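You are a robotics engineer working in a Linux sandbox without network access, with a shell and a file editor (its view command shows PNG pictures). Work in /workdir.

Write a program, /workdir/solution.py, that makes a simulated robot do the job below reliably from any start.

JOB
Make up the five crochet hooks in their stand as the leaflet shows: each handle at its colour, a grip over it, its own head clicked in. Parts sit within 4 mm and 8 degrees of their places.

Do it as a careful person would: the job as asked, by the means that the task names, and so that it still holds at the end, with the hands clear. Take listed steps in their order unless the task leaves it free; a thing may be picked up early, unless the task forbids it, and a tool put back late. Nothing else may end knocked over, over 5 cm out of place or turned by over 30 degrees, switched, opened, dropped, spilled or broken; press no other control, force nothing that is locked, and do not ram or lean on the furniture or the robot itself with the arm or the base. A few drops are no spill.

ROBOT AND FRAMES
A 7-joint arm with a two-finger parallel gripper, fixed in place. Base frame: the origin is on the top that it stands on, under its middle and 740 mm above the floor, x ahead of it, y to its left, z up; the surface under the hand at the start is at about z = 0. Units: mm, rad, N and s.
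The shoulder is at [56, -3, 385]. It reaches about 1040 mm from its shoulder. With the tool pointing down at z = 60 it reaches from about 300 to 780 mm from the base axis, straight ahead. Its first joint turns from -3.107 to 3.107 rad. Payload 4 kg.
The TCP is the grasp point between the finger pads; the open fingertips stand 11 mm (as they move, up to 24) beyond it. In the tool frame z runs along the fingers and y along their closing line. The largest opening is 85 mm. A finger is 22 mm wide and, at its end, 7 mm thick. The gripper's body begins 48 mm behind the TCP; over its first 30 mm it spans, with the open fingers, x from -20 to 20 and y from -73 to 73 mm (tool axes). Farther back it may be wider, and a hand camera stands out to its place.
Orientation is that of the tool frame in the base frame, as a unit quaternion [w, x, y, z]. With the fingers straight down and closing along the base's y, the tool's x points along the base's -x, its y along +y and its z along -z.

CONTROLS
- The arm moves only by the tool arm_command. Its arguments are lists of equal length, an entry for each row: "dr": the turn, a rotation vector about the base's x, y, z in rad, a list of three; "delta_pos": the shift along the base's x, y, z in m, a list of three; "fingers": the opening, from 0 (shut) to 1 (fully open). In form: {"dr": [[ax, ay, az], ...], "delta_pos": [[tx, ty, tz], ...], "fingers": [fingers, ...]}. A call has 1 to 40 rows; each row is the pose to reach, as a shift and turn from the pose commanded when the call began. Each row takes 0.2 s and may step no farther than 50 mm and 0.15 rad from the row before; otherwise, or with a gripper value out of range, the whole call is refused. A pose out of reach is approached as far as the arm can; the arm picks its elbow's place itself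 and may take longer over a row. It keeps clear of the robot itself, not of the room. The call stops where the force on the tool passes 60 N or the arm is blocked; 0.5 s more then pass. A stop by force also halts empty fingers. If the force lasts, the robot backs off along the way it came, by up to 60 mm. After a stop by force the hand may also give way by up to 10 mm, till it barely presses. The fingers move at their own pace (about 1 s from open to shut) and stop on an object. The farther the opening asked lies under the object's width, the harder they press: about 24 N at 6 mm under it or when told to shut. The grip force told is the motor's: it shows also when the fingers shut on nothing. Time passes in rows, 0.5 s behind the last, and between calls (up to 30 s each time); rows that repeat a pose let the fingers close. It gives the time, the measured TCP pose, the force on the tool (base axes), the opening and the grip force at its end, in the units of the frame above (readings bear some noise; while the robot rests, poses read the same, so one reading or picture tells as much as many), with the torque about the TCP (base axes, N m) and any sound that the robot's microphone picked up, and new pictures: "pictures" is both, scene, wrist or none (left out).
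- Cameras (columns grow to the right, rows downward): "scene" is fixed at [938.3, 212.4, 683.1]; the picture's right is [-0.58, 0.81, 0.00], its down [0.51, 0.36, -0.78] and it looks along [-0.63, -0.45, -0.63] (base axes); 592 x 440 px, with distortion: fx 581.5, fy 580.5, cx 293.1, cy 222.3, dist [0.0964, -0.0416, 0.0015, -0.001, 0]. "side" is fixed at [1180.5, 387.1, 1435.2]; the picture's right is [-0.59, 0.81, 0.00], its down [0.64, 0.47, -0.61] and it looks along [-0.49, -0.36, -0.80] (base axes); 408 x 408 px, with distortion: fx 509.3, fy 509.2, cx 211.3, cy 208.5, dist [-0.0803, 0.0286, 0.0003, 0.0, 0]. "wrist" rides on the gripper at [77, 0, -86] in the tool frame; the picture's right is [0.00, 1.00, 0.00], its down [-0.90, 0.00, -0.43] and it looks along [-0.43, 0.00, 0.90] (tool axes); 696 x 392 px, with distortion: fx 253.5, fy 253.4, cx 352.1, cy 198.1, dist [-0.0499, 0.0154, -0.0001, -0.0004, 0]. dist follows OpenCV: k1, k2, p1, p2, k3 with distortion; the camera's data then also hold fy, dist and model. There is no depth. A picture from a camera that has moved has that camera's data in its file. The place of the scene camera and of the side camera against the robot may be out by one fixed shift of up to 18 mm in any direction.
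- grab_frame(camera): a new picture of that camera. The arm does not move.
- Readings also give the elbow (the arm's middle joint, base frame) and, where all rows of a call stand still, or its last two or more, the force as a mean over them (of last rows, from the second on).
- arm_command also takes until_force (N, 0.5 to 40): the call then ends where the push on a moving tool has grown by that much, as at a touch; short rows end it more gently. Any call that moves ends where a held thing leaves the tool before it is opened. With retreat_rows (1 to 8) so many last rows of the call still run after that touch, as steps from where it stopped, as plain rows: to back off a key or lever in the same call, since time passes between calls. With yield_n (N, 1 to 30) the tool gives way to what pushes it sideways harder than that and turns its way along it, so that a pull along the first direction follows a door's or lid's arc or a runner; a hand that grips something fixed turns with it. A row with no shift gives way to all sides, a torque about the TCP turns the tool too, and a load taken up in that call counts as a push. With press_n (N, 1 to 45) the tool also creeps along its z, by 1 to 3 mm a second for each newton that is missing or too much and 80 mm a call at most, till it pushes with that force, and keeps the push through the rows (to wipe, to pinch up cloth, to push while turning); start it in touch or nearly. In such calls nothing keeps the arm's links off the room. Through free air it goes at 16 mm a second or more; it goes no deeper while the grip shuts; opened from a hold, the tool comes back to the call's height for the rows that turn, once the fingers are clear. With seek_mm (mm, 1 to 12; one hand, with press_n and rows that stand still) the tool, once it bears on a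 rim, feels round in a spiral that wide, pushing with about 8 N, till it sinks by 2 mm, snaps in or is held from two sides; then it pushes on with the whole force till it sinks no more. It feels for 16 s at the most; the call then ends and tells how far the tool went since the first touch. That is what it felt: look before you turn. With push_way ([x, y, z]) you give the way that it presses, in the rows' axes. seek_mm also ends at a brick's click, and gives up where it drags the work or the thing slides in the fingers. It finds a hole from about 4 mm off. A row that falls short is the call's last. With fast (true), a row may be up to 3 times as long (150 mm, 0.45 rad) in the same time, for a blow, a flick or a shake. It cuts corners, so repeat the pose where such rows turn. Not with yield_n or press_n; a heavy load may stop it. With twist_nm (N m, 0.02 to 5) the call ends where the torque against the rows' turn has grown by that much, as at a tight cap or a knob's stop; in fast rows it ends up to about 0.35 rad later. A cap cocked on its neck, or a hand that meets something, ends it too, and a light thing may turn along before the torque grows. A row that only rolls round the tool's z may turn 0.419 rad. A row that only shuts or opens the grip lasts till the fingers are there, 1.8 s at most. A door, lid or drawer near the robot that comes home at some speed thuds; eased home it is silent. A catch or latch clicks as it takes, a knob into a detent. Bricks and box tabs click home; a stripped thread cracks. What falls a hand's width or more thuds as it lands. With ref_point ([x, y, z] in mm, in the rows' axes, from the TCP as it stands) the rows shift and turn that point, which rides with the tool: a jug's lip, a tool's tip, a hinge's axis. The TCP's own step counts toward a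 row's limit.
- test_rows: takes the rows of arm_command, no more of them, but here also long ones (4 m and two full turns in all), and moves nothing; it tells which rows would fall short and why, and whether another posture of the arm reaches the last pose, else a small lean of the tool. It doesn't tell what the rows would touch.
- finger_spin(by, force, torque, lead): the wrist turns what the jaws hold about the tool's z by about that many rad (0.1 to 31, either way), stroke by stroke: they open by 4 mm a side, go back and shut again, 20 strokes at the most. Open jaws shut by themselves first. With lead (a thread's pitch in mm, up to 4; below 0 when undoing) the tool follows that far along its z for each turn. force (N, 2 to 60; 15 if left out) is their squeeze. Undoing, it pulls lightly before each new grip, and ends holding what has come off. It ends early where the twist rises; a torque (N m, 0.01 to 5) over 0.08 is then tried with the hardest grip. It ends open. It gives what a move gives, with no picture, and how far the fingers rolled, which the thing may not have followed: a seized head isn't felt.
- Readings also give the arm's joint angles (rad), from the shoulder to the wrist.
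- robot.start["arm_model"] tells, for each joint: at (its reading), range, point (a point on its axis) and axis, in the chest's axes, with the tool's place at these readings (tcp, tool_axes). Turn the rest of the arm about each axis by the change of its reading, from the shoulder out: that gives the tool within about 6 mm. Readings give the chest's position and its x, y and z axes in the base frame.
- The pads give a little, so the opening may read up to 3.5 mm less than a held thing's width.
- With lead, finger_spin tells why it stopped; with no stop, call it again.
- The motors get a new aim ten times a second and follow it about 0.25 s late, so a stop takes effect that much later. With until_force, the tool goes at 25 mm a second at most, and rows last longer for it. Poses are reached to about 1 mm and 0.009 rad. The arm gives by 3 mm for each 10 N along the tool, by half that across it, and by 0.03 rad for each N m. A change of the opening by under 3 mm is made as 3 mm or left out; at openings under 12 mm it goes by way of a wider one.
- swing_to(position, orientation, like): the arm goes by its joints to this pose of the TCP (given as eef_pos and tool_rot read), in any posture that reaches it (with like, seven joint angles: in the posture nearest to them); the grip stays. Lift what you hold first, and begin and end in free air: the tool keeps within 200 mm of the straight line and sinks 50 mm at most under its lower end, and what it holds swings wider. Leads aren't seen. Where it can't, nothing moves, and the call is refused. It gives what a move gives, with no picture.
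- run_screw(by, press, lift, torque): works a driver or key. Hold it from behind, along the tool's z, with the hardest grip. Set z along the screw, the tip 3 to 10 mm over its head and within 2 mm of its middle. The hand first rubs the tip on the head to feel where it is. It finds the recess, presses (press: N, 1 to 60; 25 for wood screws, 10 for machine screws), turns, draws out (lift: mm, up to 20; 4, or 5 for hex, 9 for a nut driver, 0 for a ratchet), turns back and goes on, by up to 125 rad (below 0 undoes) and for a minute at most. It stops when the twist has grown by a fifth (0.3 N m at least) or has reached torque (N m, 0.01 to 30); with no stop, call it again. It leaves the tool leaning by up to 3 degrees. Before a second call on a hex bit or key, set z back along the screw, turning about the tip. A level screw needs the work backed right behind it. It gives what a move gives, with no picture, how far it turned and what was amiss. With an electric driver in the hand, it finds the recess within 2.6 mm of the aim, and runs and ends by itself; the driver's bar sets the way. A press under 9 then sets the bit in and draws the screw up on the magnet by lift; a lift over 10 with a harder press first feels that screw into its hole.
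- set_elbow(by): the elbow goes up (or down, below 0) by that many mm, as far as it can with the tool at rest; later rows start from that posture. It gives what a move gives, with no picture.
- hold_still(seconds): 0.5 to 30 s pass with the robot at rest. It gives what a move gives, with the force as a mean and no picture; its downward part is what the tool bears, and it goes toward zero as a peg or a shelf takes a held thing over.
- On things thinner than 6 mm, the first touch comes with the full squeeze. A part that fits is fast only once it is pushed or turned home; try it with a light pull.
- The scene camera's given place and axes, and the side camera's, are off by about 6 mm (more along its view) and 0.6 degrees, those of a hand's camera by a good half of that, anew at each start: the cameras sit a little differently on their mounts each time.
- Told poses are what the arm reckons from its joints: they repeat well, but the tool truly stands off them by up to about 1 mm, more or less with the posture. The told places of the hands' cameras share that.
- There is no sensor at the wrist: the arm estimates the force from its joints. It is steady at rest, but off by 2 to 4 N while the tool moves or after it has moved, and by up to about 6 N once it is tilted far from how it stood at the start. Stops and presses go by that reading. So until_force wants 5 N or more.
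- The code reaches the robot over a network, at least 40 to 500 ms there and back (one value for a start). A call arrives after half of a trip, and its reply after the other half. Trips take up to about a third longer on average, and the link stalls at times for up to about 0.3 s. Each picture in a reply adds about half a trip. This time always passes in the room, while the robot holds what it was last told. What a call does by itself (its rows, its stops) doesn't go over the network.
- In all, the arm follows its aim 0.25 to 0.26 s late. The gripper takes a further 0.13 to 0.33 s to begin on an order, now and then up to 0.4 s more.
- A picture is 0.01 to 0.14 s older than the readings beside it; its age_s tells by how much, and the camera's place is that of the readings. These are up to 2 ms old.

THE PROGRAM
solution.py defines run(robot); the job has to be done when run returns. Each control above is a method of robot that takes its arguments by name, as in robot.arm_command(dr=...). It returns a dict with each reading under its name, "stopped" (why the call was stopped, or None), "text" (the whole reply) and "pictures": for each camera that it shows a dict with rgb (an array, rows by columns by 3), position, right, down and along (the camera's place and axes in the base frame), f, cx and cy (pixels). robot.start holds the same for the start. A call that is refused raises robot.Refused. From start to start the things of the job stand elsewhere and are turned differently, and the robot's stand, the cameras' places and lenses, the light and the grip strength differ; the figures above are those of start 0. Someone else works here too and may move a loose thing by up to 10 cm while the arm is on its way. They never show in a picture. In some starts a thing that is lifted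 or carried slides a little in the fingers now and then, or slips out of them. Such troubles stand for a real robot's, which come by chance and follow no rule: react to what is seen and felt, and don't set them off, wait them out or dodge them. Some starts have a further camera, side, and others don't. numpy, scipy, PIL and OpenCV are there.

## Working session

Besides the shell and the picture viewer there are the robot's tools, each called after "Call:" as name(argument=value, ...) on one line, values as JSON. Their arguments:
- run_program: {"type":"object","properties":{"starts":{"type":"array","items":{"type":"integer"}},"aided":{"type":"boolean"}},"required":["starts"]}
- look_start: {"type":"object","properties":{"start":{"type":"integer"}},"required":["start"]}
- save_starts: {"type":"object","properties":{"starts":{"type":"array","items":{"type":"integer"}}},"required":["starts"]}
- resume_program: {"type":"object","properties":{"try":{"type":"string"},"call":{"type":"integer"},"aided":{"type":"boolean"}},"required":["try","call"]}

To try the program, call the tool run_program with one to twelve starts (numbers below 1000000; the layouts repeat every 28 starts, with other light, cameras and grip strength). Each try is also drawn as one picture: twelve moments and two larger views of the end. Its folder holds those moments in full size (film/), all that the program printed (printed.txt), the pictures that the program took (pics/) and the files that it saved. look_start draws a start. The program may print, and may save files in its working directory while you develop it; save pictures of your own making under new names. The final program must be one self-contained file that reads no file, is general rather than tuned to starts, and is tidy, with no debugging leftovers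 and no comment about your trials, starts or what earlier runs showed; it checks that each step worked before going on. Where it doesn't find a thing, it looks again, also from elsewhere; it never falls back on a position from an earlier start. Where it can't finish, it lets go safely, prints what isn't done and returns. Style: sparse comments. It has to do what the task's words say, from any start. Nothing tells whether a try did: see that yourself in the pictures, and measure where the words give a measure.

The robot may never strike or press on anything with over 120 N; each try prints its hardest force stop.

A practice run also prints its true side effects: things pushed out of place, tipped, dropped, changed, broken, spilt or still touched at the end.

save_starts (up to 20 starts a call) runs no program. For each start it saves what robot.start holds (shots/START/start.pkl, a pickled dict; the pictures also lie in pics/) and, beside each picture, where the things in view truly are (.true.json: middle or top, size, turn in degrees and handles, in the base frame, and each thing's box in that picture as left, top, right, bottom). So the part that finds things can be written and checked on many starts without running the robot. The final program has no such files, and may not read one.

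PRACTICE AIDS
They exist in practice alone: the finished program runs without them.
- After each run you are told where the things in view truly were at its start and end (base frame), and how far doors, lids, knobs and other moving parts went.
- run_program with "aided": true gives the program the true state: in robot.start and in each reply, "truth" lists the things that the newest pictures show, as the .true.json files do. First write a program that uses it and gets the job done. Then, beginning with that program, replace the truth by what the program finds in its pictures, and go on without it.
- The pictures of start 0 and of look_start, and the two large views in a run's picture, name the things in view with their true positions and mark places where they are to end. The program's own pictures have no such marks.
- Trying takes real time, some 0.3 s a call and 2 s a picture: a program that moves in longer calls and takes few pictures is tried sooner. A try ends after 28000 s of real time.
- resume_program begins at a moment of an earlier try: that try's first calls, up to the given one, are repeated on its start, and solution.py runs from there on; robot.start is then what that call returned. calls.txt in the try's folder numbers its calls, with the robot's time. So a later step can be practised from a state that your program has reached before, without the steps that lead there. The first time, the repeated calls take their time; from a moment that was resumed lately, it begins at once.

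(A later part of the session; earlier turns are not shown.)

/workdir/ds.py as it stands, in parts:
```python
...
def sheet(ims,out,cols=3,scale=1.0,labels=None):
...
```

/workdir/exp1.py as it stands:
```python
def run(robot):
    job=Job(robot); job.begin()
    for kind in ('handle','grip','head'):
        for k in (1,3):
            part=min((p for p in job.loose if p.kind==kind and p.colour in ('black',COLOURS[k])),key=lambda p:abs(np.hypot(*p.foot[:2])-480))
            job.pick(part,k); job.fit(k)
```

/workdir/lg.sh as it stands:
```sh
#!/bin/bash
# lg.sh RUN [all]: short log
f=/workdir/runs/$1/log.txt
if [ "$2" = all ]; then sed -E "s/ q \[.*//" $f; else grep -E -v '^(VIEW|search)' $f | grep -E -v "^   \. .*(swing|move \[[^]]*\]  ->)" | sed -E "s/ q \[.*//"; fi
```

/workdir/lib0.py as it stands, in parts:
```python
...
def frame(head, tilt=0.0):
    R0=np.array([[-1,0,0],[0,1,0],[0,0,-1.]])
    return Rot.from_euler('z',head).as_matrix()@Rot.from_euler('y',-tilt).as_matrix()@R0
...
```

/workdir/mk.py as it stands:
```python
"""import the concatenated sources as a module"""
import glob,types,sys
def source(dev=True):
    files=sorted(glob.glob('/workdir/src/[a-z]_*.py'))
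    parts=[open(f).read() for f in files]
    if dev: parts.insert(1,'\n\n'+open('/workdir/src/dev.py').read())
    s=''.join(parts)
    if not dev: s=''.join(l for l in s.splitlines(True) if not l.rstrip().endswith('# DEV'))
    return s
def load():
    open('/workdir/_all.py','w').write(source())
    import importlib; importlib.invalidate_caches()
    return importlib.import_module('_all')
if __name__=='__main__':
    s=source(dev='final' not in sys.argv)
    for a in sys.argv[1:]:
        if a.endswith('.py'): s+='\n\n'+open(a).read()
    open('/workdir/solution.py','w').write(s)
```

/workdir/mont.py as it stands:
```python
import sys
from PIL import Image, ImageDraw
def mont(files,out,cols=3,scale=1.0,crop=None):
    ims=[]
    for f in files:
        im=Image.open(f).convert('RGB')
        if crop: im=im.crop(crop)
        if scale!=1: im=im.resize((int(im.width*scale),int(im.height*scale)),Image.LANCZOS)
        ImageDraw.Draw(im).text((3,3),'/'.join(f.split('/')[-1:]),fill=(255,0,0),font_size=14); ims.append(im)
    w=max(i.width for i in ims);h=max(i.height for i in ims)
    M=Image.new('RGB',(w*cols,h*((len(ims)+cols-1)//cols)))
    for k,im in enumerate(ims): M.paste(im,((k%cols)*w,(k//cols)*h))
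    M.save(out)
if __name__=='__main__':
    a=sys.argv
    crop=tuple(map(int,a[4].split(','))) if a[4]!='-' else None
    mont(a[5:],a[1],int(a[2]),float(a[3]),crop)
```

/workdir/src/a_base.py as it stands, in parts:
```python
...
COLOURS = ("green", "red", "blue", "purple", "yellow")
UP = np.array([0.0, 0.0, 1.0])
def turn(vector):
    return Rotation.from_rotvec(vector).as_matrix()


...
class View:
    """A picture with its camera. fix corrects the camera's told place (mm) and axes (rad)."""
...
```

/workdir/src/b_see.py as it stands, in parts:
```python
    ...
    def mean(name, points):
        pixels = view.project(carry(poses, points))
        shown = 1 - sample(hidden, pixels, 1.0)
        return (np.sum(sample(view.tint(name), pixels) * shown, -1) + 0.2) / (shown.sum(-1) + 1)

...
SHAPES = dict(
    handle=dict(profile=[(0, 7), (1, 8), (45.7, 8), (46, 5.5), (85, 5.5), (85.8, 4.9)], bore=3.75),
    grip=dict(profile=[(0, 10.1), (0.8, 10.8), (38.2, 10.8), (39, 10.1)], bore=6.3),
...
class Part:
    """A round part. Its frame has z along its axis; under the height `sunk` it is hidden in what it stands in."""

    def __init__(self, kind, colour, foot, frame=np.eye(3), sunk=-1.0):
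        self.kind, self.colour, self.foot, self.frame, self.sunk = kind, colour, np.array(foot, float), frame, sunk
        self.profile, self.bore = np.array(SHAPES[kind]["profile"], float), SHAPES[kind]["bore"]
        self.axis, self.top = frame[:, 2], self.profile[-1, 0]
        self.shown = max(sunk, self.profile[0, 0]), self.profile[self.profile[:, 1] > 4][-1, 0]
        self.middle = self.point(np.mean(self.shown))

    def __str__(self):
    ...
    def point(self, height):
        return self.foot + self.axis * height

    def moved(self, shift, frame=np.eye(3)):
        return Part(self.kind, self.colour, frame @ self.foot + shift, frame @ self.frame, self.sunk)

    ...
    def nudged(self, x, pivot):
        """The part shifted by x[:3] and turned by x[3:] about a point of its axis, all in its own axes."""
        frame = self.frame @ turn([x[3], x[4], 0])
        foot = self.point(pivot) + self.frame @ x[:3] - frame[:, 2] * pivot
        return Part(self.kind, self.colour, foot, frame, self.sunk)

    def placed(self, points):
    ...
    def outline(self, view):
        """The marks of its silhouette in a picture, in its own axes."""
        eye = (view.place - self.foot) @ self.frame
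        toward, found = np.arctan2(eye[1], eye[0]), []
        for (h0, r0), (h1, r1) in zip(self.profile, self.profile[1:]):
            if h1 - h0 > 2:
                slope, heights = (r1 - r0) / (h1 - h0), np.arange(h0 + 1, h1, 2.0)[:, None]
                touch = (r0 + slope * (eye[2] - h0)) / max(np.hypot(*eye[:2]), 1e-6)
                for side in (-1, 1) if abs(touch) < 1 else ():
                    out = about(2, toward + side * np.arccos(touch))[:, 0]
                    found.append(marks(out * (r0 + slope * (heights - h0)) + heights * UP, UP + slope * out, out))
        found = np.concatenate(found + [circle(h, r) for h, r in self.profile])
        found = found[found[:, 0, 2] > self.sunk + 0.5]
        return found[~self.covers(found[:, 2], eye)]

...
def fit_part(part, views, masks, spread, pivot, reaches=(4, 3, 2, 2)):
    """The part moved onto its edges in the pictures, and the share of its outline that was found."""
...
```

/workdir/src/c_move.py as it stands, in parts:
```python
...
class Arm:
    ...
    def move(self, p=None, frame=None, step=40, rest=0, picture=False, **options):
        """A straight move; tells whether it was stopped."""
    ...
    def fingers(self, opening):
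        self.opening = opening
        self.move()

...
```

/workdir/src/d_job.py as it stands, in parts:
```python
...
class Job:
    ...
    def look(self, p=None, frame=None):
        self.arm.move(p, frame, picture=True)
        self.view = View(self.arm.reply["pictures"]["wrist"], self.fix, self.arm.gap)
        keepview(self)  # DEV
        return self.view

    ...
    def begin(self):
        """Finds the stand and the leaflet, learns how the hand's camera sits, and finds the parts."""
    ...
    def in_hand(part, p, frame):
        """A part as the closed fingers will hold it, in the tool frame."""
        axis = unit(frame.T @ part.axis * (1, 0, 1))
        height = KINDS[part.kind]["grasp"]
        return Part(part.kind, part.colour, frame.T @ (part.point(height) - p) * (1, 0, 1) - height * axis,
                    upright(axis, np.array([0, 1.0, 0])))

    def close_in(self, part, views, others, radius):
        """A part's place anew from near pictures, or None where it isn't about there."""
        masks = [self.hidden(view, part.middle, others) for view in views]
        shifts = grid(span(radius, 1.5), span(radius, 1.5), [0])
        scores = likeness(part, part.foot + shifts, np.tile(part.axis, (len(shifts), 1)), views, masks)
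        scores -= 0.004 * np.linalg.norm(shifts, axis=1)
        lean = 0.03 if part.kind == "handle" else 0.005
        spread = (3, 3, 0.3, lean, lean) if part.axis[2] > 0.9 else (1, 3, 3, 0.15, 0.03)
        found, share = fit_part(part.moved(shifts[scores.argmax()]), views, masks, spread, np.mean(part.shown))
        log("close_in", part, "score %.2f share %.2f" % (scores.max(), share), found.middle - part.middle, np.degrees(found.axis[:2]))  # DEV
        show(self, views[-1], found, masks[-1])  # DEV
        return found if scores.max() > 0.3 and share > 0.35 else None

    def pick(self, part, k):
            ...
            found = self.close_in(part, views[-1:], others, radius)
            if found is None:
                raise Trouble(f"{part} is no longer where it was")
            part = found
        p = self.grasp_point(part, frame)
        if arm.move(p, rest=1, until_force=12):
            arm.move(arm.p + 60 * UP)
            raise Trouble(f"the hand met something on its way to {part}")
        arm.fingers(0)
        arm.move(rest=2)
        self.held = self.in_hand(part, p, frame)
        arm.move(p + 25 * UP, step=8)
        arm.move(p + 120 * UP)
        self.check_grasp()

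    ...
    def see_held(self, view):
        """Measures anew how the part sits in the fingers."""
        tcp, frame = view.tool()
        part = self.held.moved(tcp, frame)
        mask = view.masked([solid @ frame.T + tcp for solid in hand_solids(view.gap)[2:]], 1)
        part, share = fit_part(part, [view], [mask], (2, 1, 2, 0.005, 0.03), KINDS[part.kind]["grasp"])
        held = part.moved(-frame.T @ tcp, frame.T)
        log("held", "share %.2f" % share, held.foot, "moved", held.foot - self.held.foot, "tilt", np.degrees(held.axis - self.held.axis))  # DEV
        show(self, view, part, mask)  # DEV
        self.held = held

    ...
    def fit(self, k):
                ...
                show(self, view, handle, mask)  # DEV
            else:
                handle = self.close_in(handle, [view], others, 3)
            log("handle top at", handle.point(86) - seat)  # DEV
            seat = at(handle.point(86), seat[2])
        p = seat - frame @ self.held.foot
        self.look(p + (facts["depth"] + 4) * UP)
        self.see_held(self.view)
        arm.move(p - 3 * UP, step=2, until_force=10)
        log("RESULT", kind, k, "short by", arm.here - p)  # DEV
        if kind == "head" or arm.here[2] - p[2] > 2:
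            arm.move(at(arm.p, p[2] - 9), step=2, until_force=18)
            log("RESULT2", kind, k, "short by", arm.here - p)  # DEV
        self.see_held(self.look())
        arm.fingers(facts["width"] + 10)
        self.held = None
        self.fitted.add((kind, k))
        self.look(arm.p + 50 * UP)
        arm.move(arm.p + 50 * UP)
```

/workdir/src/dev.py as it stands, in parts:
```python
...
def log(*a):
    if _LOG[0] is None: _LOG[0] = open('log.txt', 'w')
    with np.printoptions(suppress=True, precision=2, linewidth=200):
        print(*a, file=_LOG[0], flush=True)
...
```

```bash
cd /workdir && python3 mont.py v/a.png 7 0.65 - $(ls runs/010_start0/show*.jpg | head -35)
```

```text
(no output)
```

View /workdir/v/a.png

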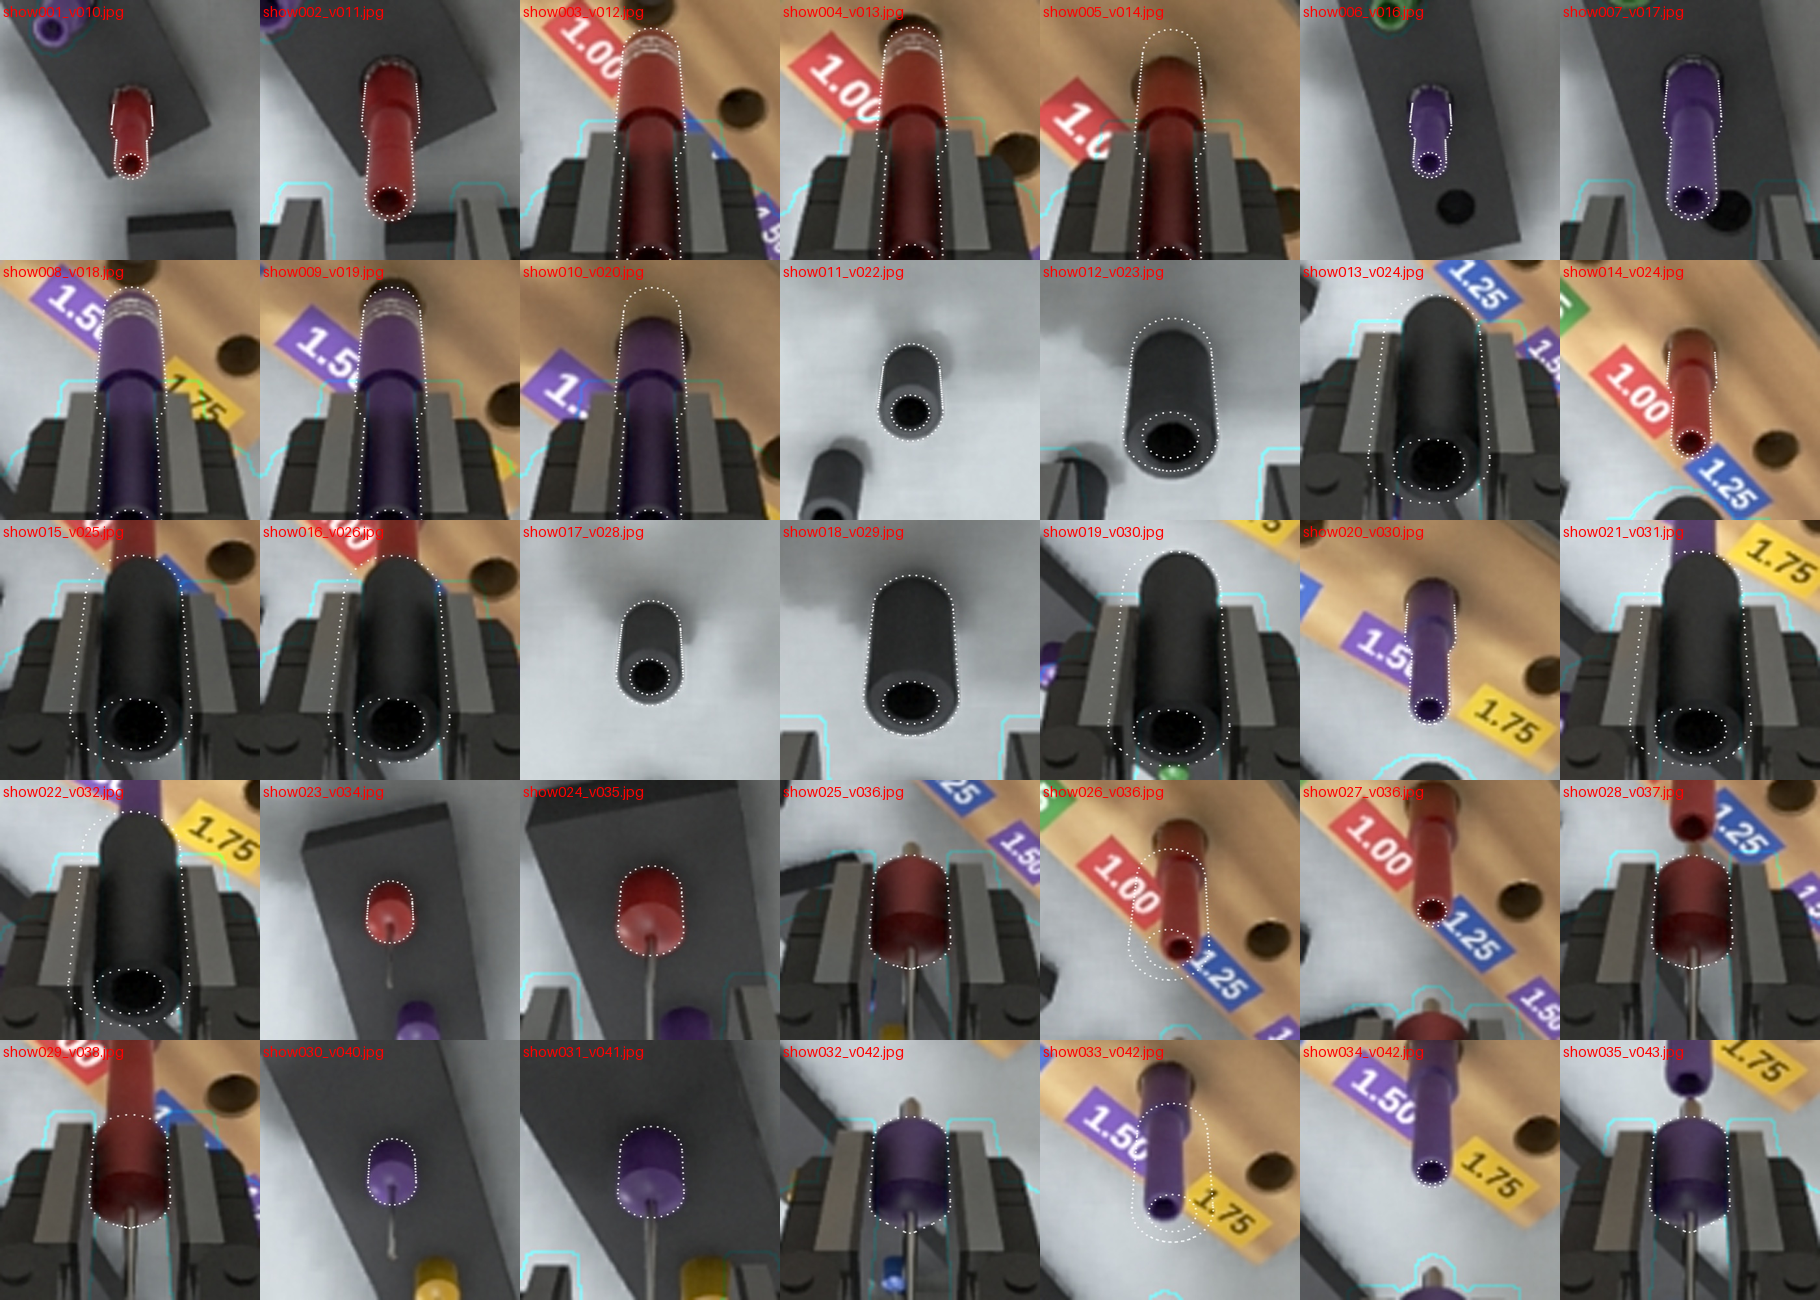

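```bash
cd /workdir
cat >> ds.py <<'E'
def vw(run,n):
    import _all
    d=pickle.load(open(f'/workdir/runs/{run}/view{n:03d}.pkl','rb')); v=_all.View(d['pic'],d['fix'],d['gap']); v.d=d; return v
def crop(v,box,s,gamma=0.7):
    import cv2
    return np.clip(cv2.resize(255*(v.rgb[box[1]:box[3],box[0]:box[2]]/255)**gamma,None,fx=s,fy=s,interpolation=cv2.INTER_CUBIC),0,255).astype(np.uint8)
E
python3 -c "
import mk; mk.load()
from ds import *
sheet([crop(vw('010_start0',n),(317,150,387,320),6) for n in (12,18,30,36)],'v/a.png',4)"
```

```text
(no output)
```

View /workdir/v/a.png

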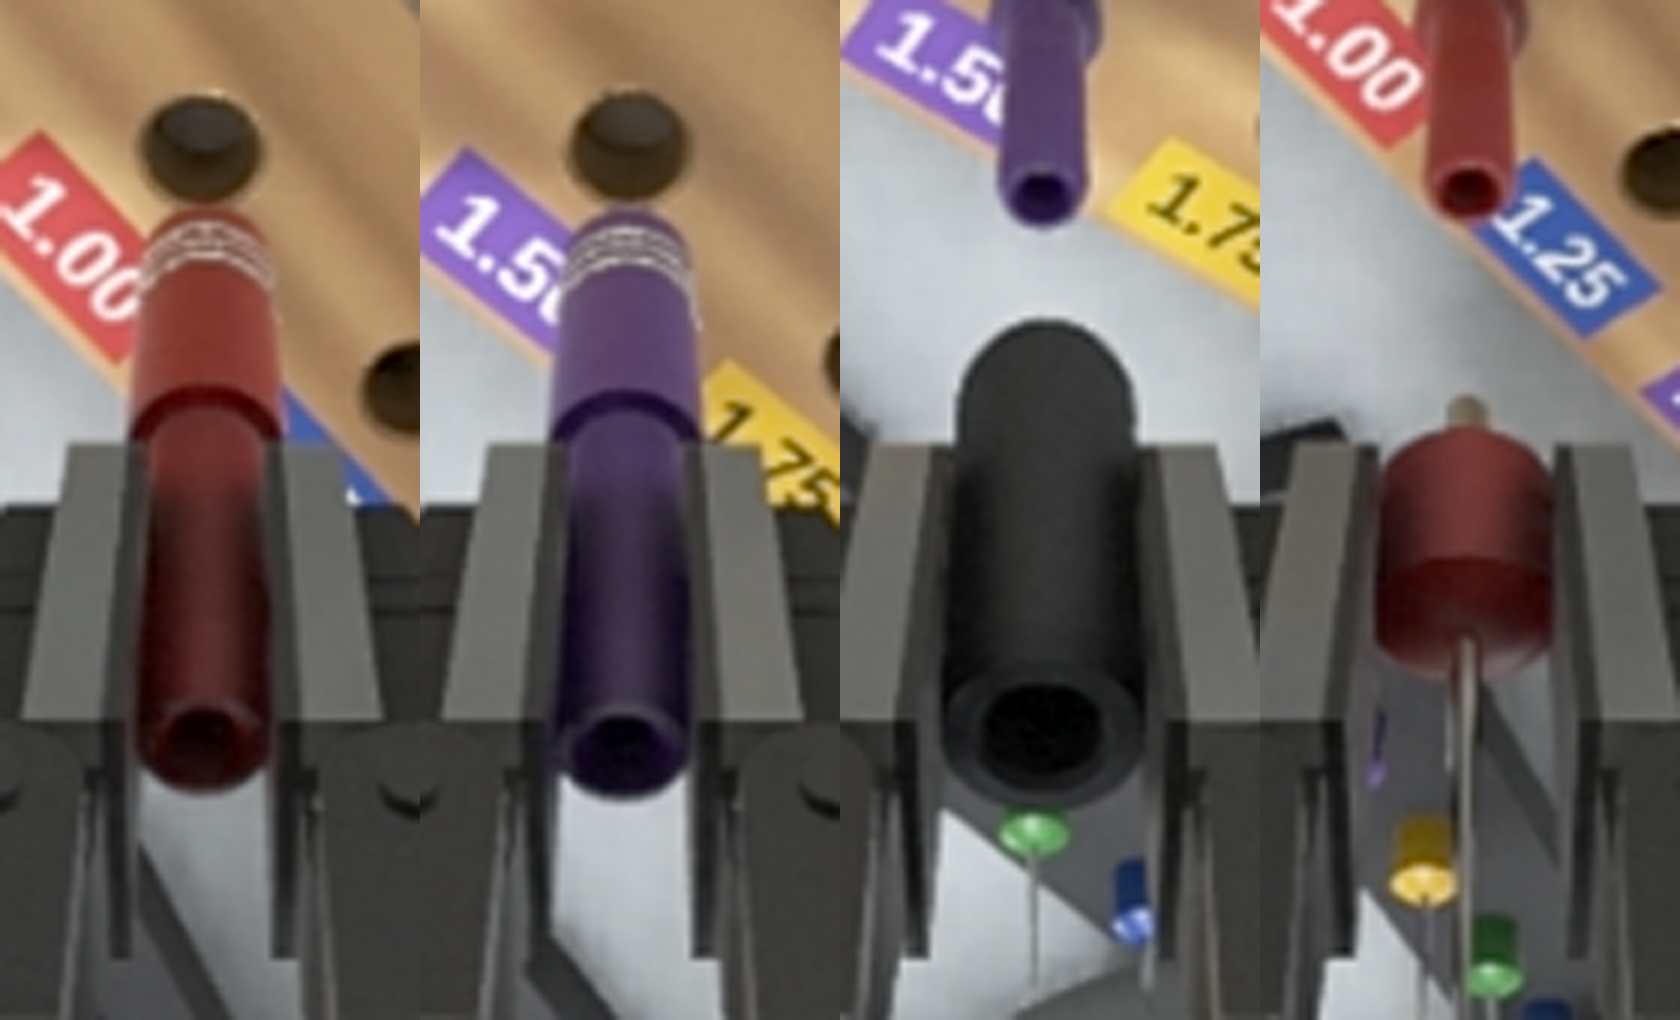

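```bash
cd /workdir && python3 - <<'E'
s=open('src/b_see.py').read()
s=s.replace("profile=[(0, 7), (1, 8), (45.7, 8)","profile=[(0, 6), (3.5, 8), (45.7, 8)")
s=s.replace('''    """A round part. Its frame has z along its axis; under the height `sunk` it is hidden in what it stands in."""
''','''    """A round part. Its frame has z along its axis, and a short y if the part is squashed.

    Under the height `sunk` it is hidden in what it stands in.
    """
''')
s=s.replace('''        frame = self.frame @ turn([x[3], x[4], 0])
        foot = self.point(pivot) + self.frame @ x[:3] - frame[:, 2] * pivot
        return Part(self.kind, self.colour, foot, frame, self.sunk)
''','''        spin = turn(self.frame @ (x[3], x[4], 0))
        return self.moved(self.point(pivot) + self.frame @ x[:3] - spin @ self.point(pivot), spin)
''')
s=s.replace("eye = (view.place - self.foot) @ self.frame\n","eye = np.linalg.solve(self.frame, view.place - self.foot)\n")
open('src/b_see.py','w').write(s)
s=open('src/d_job.py').read()
s=s.replace('''        lean = 0.03 if part.kind == "handle" else 0.005
        spread = (3, 3, 0.3, lean, lean) if part.axis[2] > 0.9 else (1, 3, 3, 0.15, 0.03)
        found, share = fit_part(part.moved(shifts[scores.argmax()]), views, masks, spread, np.mean(part.shown))
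''','''        lean = 0.015 if part.kind == "handle" else 0.003
        spread = (3, 3, 0.2, lean, lean) if part.axis[2] > 0.9 else (1, 3, 3, 0.15, 0.03)
        found, share = max((fit_part(part.moved(shift), views, masks, spread, np.mean(part.shown), (6, 4, 3, 2, 2))
                            for shift in (np.zeros(3), shifts[scores.argmax()])), key=lambda f: f[1])
''')
s=s.replace('''        arm.fingers(0)
        arm.move(rest=2)
''','''        arm.fingers(HOLD[0] if part.kind == "grip" else 0)
        arm.move(rest=2)
''')
s=s.replace('''        part = self.held.moved(tcp, frame)
        mask =''','''        squash = np.diag([1, min((view.gap + 1) / 21.6, 1) if self.held.kind == "grip" else 1, 1])
        part = Part(self.held.kind, self.held.colour, self.held.foot, self.held.frame @ squash).moved(tcp, frame)
        mask =''')
s=s.replace('''        held = part.moved(-frame.T @ tcp, frame.T)
''','''        held = Part(part.kind, part.colour, part.foot, part.frame @ np.linalg.inv(squash)).moved(-frame.T @ tcp, frame.T)
''')
s=s.replace("(2, 1, 2, 0.005, 0.03)","(2, 0.5, 2, 0.003, 0.03)")
a=s.index("        arm.move(p - 3 * UP, step=2, until_force=10)"); b=s.index("        self.see_held(self.look())\n        arm.fingers")
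s=s[:a]+'''        for depth in dict(handle=[-2], grip=[36, 30, 20, 10, 4, 0, -2], head=[5.5, 2, 0, -2, -4, -6])[kind]:
            stopped = arm.move(p + depth * UP, step=2, rest=2, until_force=25 if kind == "head" and depth < 5 else 12)
            log("RESULT", kind, k, depth, "short by", arm.here - p, arm.reply["gripper_force"])  # DEV
            if stopped:
                break
'''+s[b:]
s=s.replace('self.held = self.in_hand(part, p, frame)\n','self.held = self.in_hand(part, p, frame)\n        log("closed", arm.gap, arm.reply["gripper_force"])  # DEV\n')
open('src/d_job.py','w').write(s)
E
cat > exp1.py <<'E'
HOLD=[19]
def run(robot):
    job=Job(robot); job.begin()
    for kind in ('handle','grip','head'):
        for k in (0,2,4) if kind!='head' else (4,2):
            HOLD[0]={0:19.5,2:18,4:0}[k]
            part=min((p for p in job.loose if p.kind==kind and p.colour in ('black',COLOURS[k])),key=lambda p:abs(np.hypot(*p.foot[:2])-480))
            job.pick(part,k); job.fit(k)
E
python3 mk.py exp1.py && python3 -c "import solution"
```

```text
(no output)
```

Call:
run_program(starts=[14])

```text
start 14: the program ran to its end; ended at 315 s after 174 calls; force stops 0; side effects: none; picture: runs/011_start14/film.png
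truly, at the start (base frame, mm): hook stand middle [375.0, -360.0, 17.0], turned -170.0 degrees; green hook handle middle [430.0, -125.0, 49.0], turned -171.0 degrees; rubber grip middle [620.0, -254.0, 20.0], turned 102.0 degrees; red hook handle middle [331.0, -140.0, 49.0], turned -171.0 degrees; rubber grip middle [496.0, -464.0, 20.0], turned -106.0 degrees; blue hook handle middle [529.0, -110.0, 49.0], turned -171.0 degrees; rubber grip middle [237.0, -468.0, 20.0], turned -143.0 degrees; purple hook handle middle [380.0, -132.0, 49.0], turned -171.0 degrees; rubber grip middle [116.0, -446.0, 20.0], turned 163.0 degrees; yellow hook handle middle [479.0, -118.0, 49.0], turned -171.0 degrees; rubber grip middle [13.0, -337.0, 20.0], turned -177.0 degrees; green hook head middle [185.0, -239.0, 44.0], turned -174.0 degrees; red hook head middle [334.0, -223.0, 44.0], turned -174.0 degrees; blue hook head middle [135.0, -244.0, 44.0], turned -174.0 degrees; purple hook head middle [285.0, -228.0, 44.0], turned -174.0 degrees; yellow hook head middle [235.0, -234.0, 44.0], turned -174.0 degrees
truly, at the end (base frame, mm): hook stand middle [375.0, -360.0, 17.0], turned -170.0 degrees; green hook handle middle [477.0, -342.0, 55.0], turned 159.0 degrees; rubber grip middle [620.0, -254.0, 20.0], turned 102.0 degrees; red hook handle middle [331.0, -140.0, 49.0], turned -171.0 degrees; rubber grip middle [496.0, -464.0, 20.0], turned -106.0 degrees; blue hook handle middle [375.0, -360.0, 55.0], turned 143.0 degrees; rubber grip middle [375.0, -361.0, 78.0], turned -136.0 degrees; purple hook handle middle [380.0, -132.0, 49.0], turned -171.0 degrees; rubber grip middle [478.0, -342.0, 78.0], turned -167.0 degrees; yellow hook handle middle [273.0, -378.0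, 55.0], turned 144.0 degrees; rubber grip middle [348.0, -447.0, 10.0], turned 63.0 degrees; green hook head middle [185.0, -239.0, 44.0], turned -174.0 degrees; red hook head middle [334.0, -223.0, 44.0], turned -174.0 degrees; blue hook head middle [375.0, -360.0, 120.0], turned -129.0 degrees; purple hook head middle [285.0, -228.0, 44.0], turned -174.0 degrees; yellow hook head middle [273.0, -378.0, 120.0], turned 141.0 degrees
```

```bash
cd /workdir && ./lg.sh 011_start14 | grep -v -E "^(stand|close_in)" | cut -c1-220
```

```text
leaflet [ 278.76 -524.07    3.22] [ 284.76 -514.07    3.23] 1.6304668
calibrated [ 1.19 -1.44  6.2 ] [-0.08 -0.32 -0.01] 0.9266551208371002 [ 375.28 -359.72   -2.97] [ 284.76 -514.07    3.23]
missing []
grasp the green handle [ 429.93 -124.18   56.9 ] cost 0.35 tilt -6
   . 71.3 move [ 433.  -125.1   88.4] {'until_force': 12} -> [432.8, -125.4, 88.2]  F [-1.6, -1.3, 0.8] gap 26.7 
closed 10.8 38.6
held share 0.54 [ 6.66  0.05 82.73] moved [-0.5   0.05  0.63] tilt [-0.89  0.02  0.1 ]
held share 0.43 [ 6.28 -0.01 83.5 ] moved [-0.38 -0.06  0.77] tilt [-0.15  0.02  0.02]
   . 85.5 move [ 479.7 -343.5   93. ] {'until_force': 12} -> [479.9, -344.0, 93.8]  F [-0.3, -0.5, 5.0] gap 10.8 
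RESULT handle 0 -2 short by [ 0.16 -0.48 -1.15] 38.3
held share 0.20 [ 5.8  -0.03 83.36] moved [-0.47 -0.02 -0.14] tilt [ 0.1   0.   -0.02]
grasp the blue handle [ 528.94 -109.59   56.9 ] cost 0.05 tilt -0
   . 98.7 move [ 529.4 -109.6   88.5] {'until_force': 12} -> [529.2, -109.6, 88.3]  F [0.6, -1.1, -0.1] gap 26.5 
closed 10.8 38.5
held share 0.44 [ 0.48 -0.07 82.74] moved [ 0.25 -0.07  0.24] tilt [-0.36 -0.01  0.  ]
held share 0.45 [ 0.05 -0.08 83.03] moved [-0.43 -0.01  0.29] tilt [-0.32  0.    0.  ]
   . 112.9 move [ 375.  -359.6   92.7] {'until_force': 12} -> [375.1, -360.4, 94.2]  F [-0.6, -0.4, 4.0] gap 10.8 
RESULT handle 2 -2 short by [ 0.06 -0.8  -0.54] 39.4
held share 0.23 [-0.25 -0.04 83.38] moved [-0.3   0.04  0.35] tilt [-0.06  0.   -0.  ]
grasp the yellow handle [ 479.67 -116.9    56.9 ] cost 0.12 tilt -0
   . 125.8 move [ 479.9 -117.3   88.5] {'until_force': 12} -> [479.7, -116.6, 88.4]  F [-1.8, -0.5, 0.0] gap 26.7 
closed 10.8 39.3
held share 0.50 [ 0.5   0.16 83.25] moved [-0.4   0.16  0.76] tilt [-0.39 -0.03  0.  ]
held share 0.43 [ 0.19  0.23 83.6 ] moved [-0.31  0.07  0.35] tilt [-0.01 -0.04 -0.  ]
   . 140.6 move [ 273.5 -378.2   93.2] {'until_force': 12} -> [273.5, -378.4, 94.4]  F [0.3, -1.2, 3.1] gap 10.8 
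RESULT handle 4 -2 short by [ 0.01 -0.2  -0.85] 39.2
held share 0.42 [ 0.35  0.16 82.71] moved [ 0.16 -0.07 -0.89] tilt [-0.33 -0.01  0.01]
grasp a grip [ 115.98 -446.     19.5 ] cost 0.30 tilt -0
   . 153.3 move [ 115.9 -445.9   40.2] {'until_force': 12} -> [116.4, -445.4, 40.2]  F [-0.5, -1.0, -0.1] gap 37.7 
closed 20.4 2.7
held share 0.36 [-0.46  0.1  39.71] moved [-0.49  0.1  -0.56] tilt [ 0.33 -0.01 -0.  ]
handle top at [-0.46  0.42 40.  ]
held share 0.62 [-1.12  0.04 41.01] moved [-0.66 -0.06  1.3 ] tilt [ 0.15 -0.01 -0.  ]
   . 165.6 move [ 477.7 -341.6  133.7] {'until_force': 12} -> [477.6, -341.3, 133.8]  F [1.4, -1.4, 0.3] gap 20.4 
RESULT grip 0 36 short by [-0.13  0.28 36.09] 2.8
   . 167.4 move [ 477.7 -341.6  127.7] {'until_force': 12} -> [478.2, -341.8, 127.3]  F [-1.5, -0.6, 1.4] gap 21.1 
RESULT grip 0 30 short by [ 0.47 -0.22 29.59] 4.1
   . 169.6 move [ 477.7 -341.6  117.7] {'until_force': 12} -> [477.6, -341.2, 117.4]  F [0.3, -1.0, 0.9] gap 21.1 
RESULT grip 0 20 short by [-0.13  0.38 19.69] 4.6
   . 171.8 move [ 477.7 -341.6  107.7] {'until_force': 12} -> [478.0, -341.6, 107.9]  F [-1.0, -0.6, -1.0] gap 21.1 
RESULT grip 0 10 short by [ 0.27 -0.02 10.19] 4.7
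   . 173.5 move [ 477.7 -341.6  101.7] {'until_force': 12} -> [478.0, -341.4, 101.9]  F [-1.0, -0.8, -0.5] gap 21.1 
RESULT grip 0 4 short by [0.27 0.18 4.19] 4.6
   . 175.1 move [ 477.7 -341.6   97.7] {'until_force': 12} -> [477.9, -341.6, 98.0]  F [-0.8, -1.1, -0.7] gap 21.1 
RESULT grip 0 0 short by [ 0.17 -0.02  0.29] 4.6
   . 176.5 move [ 477.7 -341.6   95.7] {'until_force': 12} -> [478.2, -342.1, 97.9]  F [-0.8, 0.1, 3.2] gap 21.1 
RESULT grip 0 -2 short by [ 0.47 -0.52  0.19] 5.0
held share 0.59 [-1.26 -0.02 40.92] moved [-0.14 -0.06 -0.1 ] tilt [ 0.41 -0.01  0.  ]
grasp a grip [ 236.84 -468.04   19.5 ] cost 0.05 tilt -0
   . 189.4 move [ 237.  -468.3   40.2] {'until_force': 12} -> [236.7, -467.8, 40.1]  F [-1.2, -0.9, 0.2] gap 37.9 
closed 19.6 5.7
held share 0.46 [-0.33 -0.05 40.39] moved [-0.29 -0.05  0.12] tilt [ 0.37 -0.01 -0.  ]
handle top at [-0.53  0.32 40.  ]
held share 0.56 [-0.32 -0.1  40.53] moved [ 0.01 -0.05  0.14] tilt [ 0.15 -0.01 -0.  ]
   . 200.9 move [ 374.7 -359.6  134.4] {'until_force': 12} -> [374.5, -359.5, 134.2]  F [0.4, -2.7, 1.0] gap 19.6 
RESULT grip 2 36 short by [-0.22  0.08 35.81] 6.1
   . 202.7 move [ 374.7 -359.6  128.4] {'until_force': 12} -> [374.4, -359.6, 128.7]  F [1.0, -1.7, 0.8] gap 19.6 
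RESULT grip 2 30 short by [-0.32 -0.02 30.31] 5.3
   . 204.8 move [ 374.7 -359.6  118.4] {'until_force': 12} -> [374.7, -359.7, 118.8]  F [0.3, -2.3, -0.5] gap 20.9 
RESULT grip 2 20 short by [-0.02 -0.12 20.41] 10.3
   . 207.0 move [ 374.7 -359.6  108.4] {'until_force': 12} -> [374.9, -359.8, 108.8]  F [-0.4, -1.2, 0.6] gap 20.9 
RESULT grip 2 10 short by [ 0.18 -0.22 10.41] 9.9
   . 208.8 move [ 374.7 -359.6  102.4] {'until_force': 12} -> [374.8, -359.6, 102.4]  F [-0.7, -0.9, -0.4] gap 20.9 
RESULT grip 2 4 short by [ 0.08 -0.02  4.01] 9.3
   . 210.3 move [ 374.7 -359.6   98.4] {'until_force': 12} -> [374.7, -359.6, 98.4]  F [0.8, -1.5, 0.3] gap 20.9 
RESULT grip 2 0 short by [-0.02 -0.02  0.01] 9.1
   . 211.7 move [ 374.7 -359.6   96.4] {'until_force': 12} -> [375.0, -359.9, 98.3]  F [0.0, -1.6, 3.7] gap 20.9 
RESULT grip 2 -2 short by [ 0.28 -0.32 -0.09] 9.8
held share 0.58 [-0.28 -0.03 40.45] moved [ 0.04  0.06 -0.08] tilt [ 0.07  0.   -0.  ]
grasp a grip [  12.68 -336.8    19.5 ] cost 0.64 tilt -12
   . 226.2 move [  12.4 -340.3   39.8] {'until_force': 12} -> [12.7, -340.1, 40.0]  F [-1.1, -1.5, 0.7] gap 37.2 
closed 15.3 38.9
held share 0.67 [ 4.53  0.02 39.99] moved [-0.08  0.02  0.21] tilt [ 0.2  -0.01 -0.05]
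handle top at [ 0.21 -0.21 39.98]
held share 0.65 [ 4.7   0.1  39.75] moved [ 0.17  0.08 -0.25] tilt [-0.01 -0.    0.  ]
   . 238.6 move [ 275.2 -381.2  134.1] {'until_force': 12} -> [275.0, -381.7, 137.5]  F [-1.3, -1.4, 6.2] gap 15.3 
RESULT grip 4 36 short by [-0.15 -0.48 39.45] 39.1
   . 240.3 move [ 275.2 -381.2  128.1] {'until_force': 12} -> [275.8, -384.3, 137.2]  F [-1.8, -2.0, 16.4] gap 15.3 
RESULT grip 4 30 short by [ 0.65 -3.08 39.15] 38.7
   . 241.9 move [ 275.2 -381.2  118.1] {'until_force': 12} -> [276.5, -386.0, 137.9] stopped in row 5: the force on the tool changed by as much as was aske F [-0.4, -0.8, 2.6] gap 15.3 
RESULT grip 4 20 short by [ 1.35 -4.78 39.85] 38.1
held share 0.67 [ 4.72  0.04 39.66] moved [ 0.02 -0.06 -0.08] tilt [ 0.21 -0.01 -0.05]
grasp the yellow head [ 235.23 -233.36   29.8 ] cost 1.62 tilt -18
   . 254.9 move [ 241.2 -234.9   50.2] {'until_force': 12} -> [241.1, -234.4, 50.3]  F [-0.9, -1.5, -0.7] gap 32.1 
closed 16.0 38.0
held share 0.43 [ 7.07 -0.04 39.92] moved [ 0.06 -0.04 -0.04] tilt [-0.06  0.    0.02]
grip at None
top share 0.6634942618283358
handle top at [ 0.05 -0.16 12.  ]
held share 0.39 [ 7.03  0.01 39.93] moved [-0.04  0.06  0.01] tilt [ 0.01 -0.   -0.01]
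   . 267.1 move [ 275.6 -382.6  131.6] {'until_force': 12} -> [275.4, -383.4, 133.5]  F [-0.1, -2.1, 6.0] gap 16.0 
RESULT head 4 5.5 short by [-0.19 -0.8   7.36] 38.7
   . 268.5 move [ 275.6 -382.6  128.1] {'until_force': 25} -> [276.0, -383.1, 131.4]  F [-0.3, -1.7, 8.6] gap 16.0 
RESULT head 4 2 short by [ 0.41 -0.5   5.26] 38.9
   . 269.9 move [ 275.6 -382.6  126.1] {'until_force': 25} -> [276.2, -383.3, 130.7]  F [-0.7, -1.4, 11.0] gap 16.0 
RESULT head 4 0 short by [ 0.61 -0.7   4.56] 38.8
   . 271.3 move [ 275.6 -382.6  124.1] {'until_force': 25} -> [276.8, -384.0, 129.9]  F [-1.5, -1.2, 12.6] gap 16.0 
RESULT head 4 -2 short by [ 1.21 -1.4   3.76] 39.3
   . 272.6 move [ 275.6 -382.6  122.1] {'until_force': 25} -> [275.9, -383.2, 125.9]  F [-0.7, -0.2, 8.6] gap 16.0 {'heard': 'snap'}
RESULT head 4 -4 short by [ 0.31 -0.6  -0.24] 38.3
   . 274.0 move [ 275.6 -382.6  120.1] {'until_force': 25} -> [276.9, -383.6, 125.8]  F [-1.8, 0.4, 12.8] gap 16.0 
RESULT head 4 -6 short by [ 1.31 -1.   -0.34] 39.0
held share 0.26 [ 7.05 -0.01 39.99] moved [ 0.02 -0.02  0.05] tilt [ 0.03 -0.   -0.01]
grasp the blue head [ 135.37 -243.61   29.8 ] cost 1.76 tilt -18
   . 287.9 move [ 134.8 -249.3   50.2] {'until_force': 12} -> [134.9, -249.0, 50.1]  F [-0.1, -0.9, 1.2] gap 31.2 
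closed 16.0 39.0
held share 0.61 [ 6.79 -0.02 40.84] moved [-0.24 -0.02  0.88] tilt [ 0.07 -0.   -0.02]
grip at [ 0.12 -0.19 10.97]
top share 1.0
handle top at [-0.36 -0.04 12.  ]
held share 0.51 [ 6.45 -0.11 41.43] moved [-0.34 -0.09  0.59] tilt [-0.04  0.    0.01]
   . 303.2 move [ 378.7 -364.7  132.4] {'until_force': 12} -> [378.9, -365.2, 134.2]  F [-0.3, -1.2, 3.7] gap 16.0 
RESULT head 2 5.5 short by [ 0.24 -0.49  7.28] 39.0
   . 304.6 move [ 378.7 -364.7  128.9] {'until_force': 25} -> [379.4, -365.2, 131.7]  F [0.6, -0.9, 5.1] gap 16.0 
RESULT head 2 2 short by [ 0.74 -0.49  4.78] 39.3
   . 305.9 move [ 378.7 -364.7  126.9] {'until_force': 25} -> [379.4, -365.1, 130.7]  F [-0.6, -1.6, 7.9] gap 16.0 
RESULT head 2 0 short by [ 0.74 -0.39  3.78] 38.7
   . 307.3 move [ 378.7 -364.7  124.9] {'until_force': 25} -> [379.7, -365.8, 130.2]  F [0.2, -2.2, 9.6] gap 16.0 
RESULT head 2 -2 short by [ 1.04 -1.09  3.28] 38.9
   . 308.7 move [ 378.7 -364.7  122.9] {'until_force': 25} -> [379.8, -365.7, 129.3]  F [-0.4, -2.4, 12.3] gap 16.0 
RESULT head 2 -4 short by [ 1.14 -0.99  2.38] 39.1
   . 310.1 move [ 378.7 -364.7  120.9] {'until_force': 25} -> [379.4, -365.3, 125.6]  F [-1.3, -0.5, 9.1] gap 16.0 {'heard': 'snap'}
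RESULT head 2 -6 short by [ 0.74 -0.59 -1.32] 38.8
held share 0.50 [ 6.1  -0.19 41.73] moved [-0.35 -0.08  0.3 ] tilt [-0.06  0.    0.02]
```

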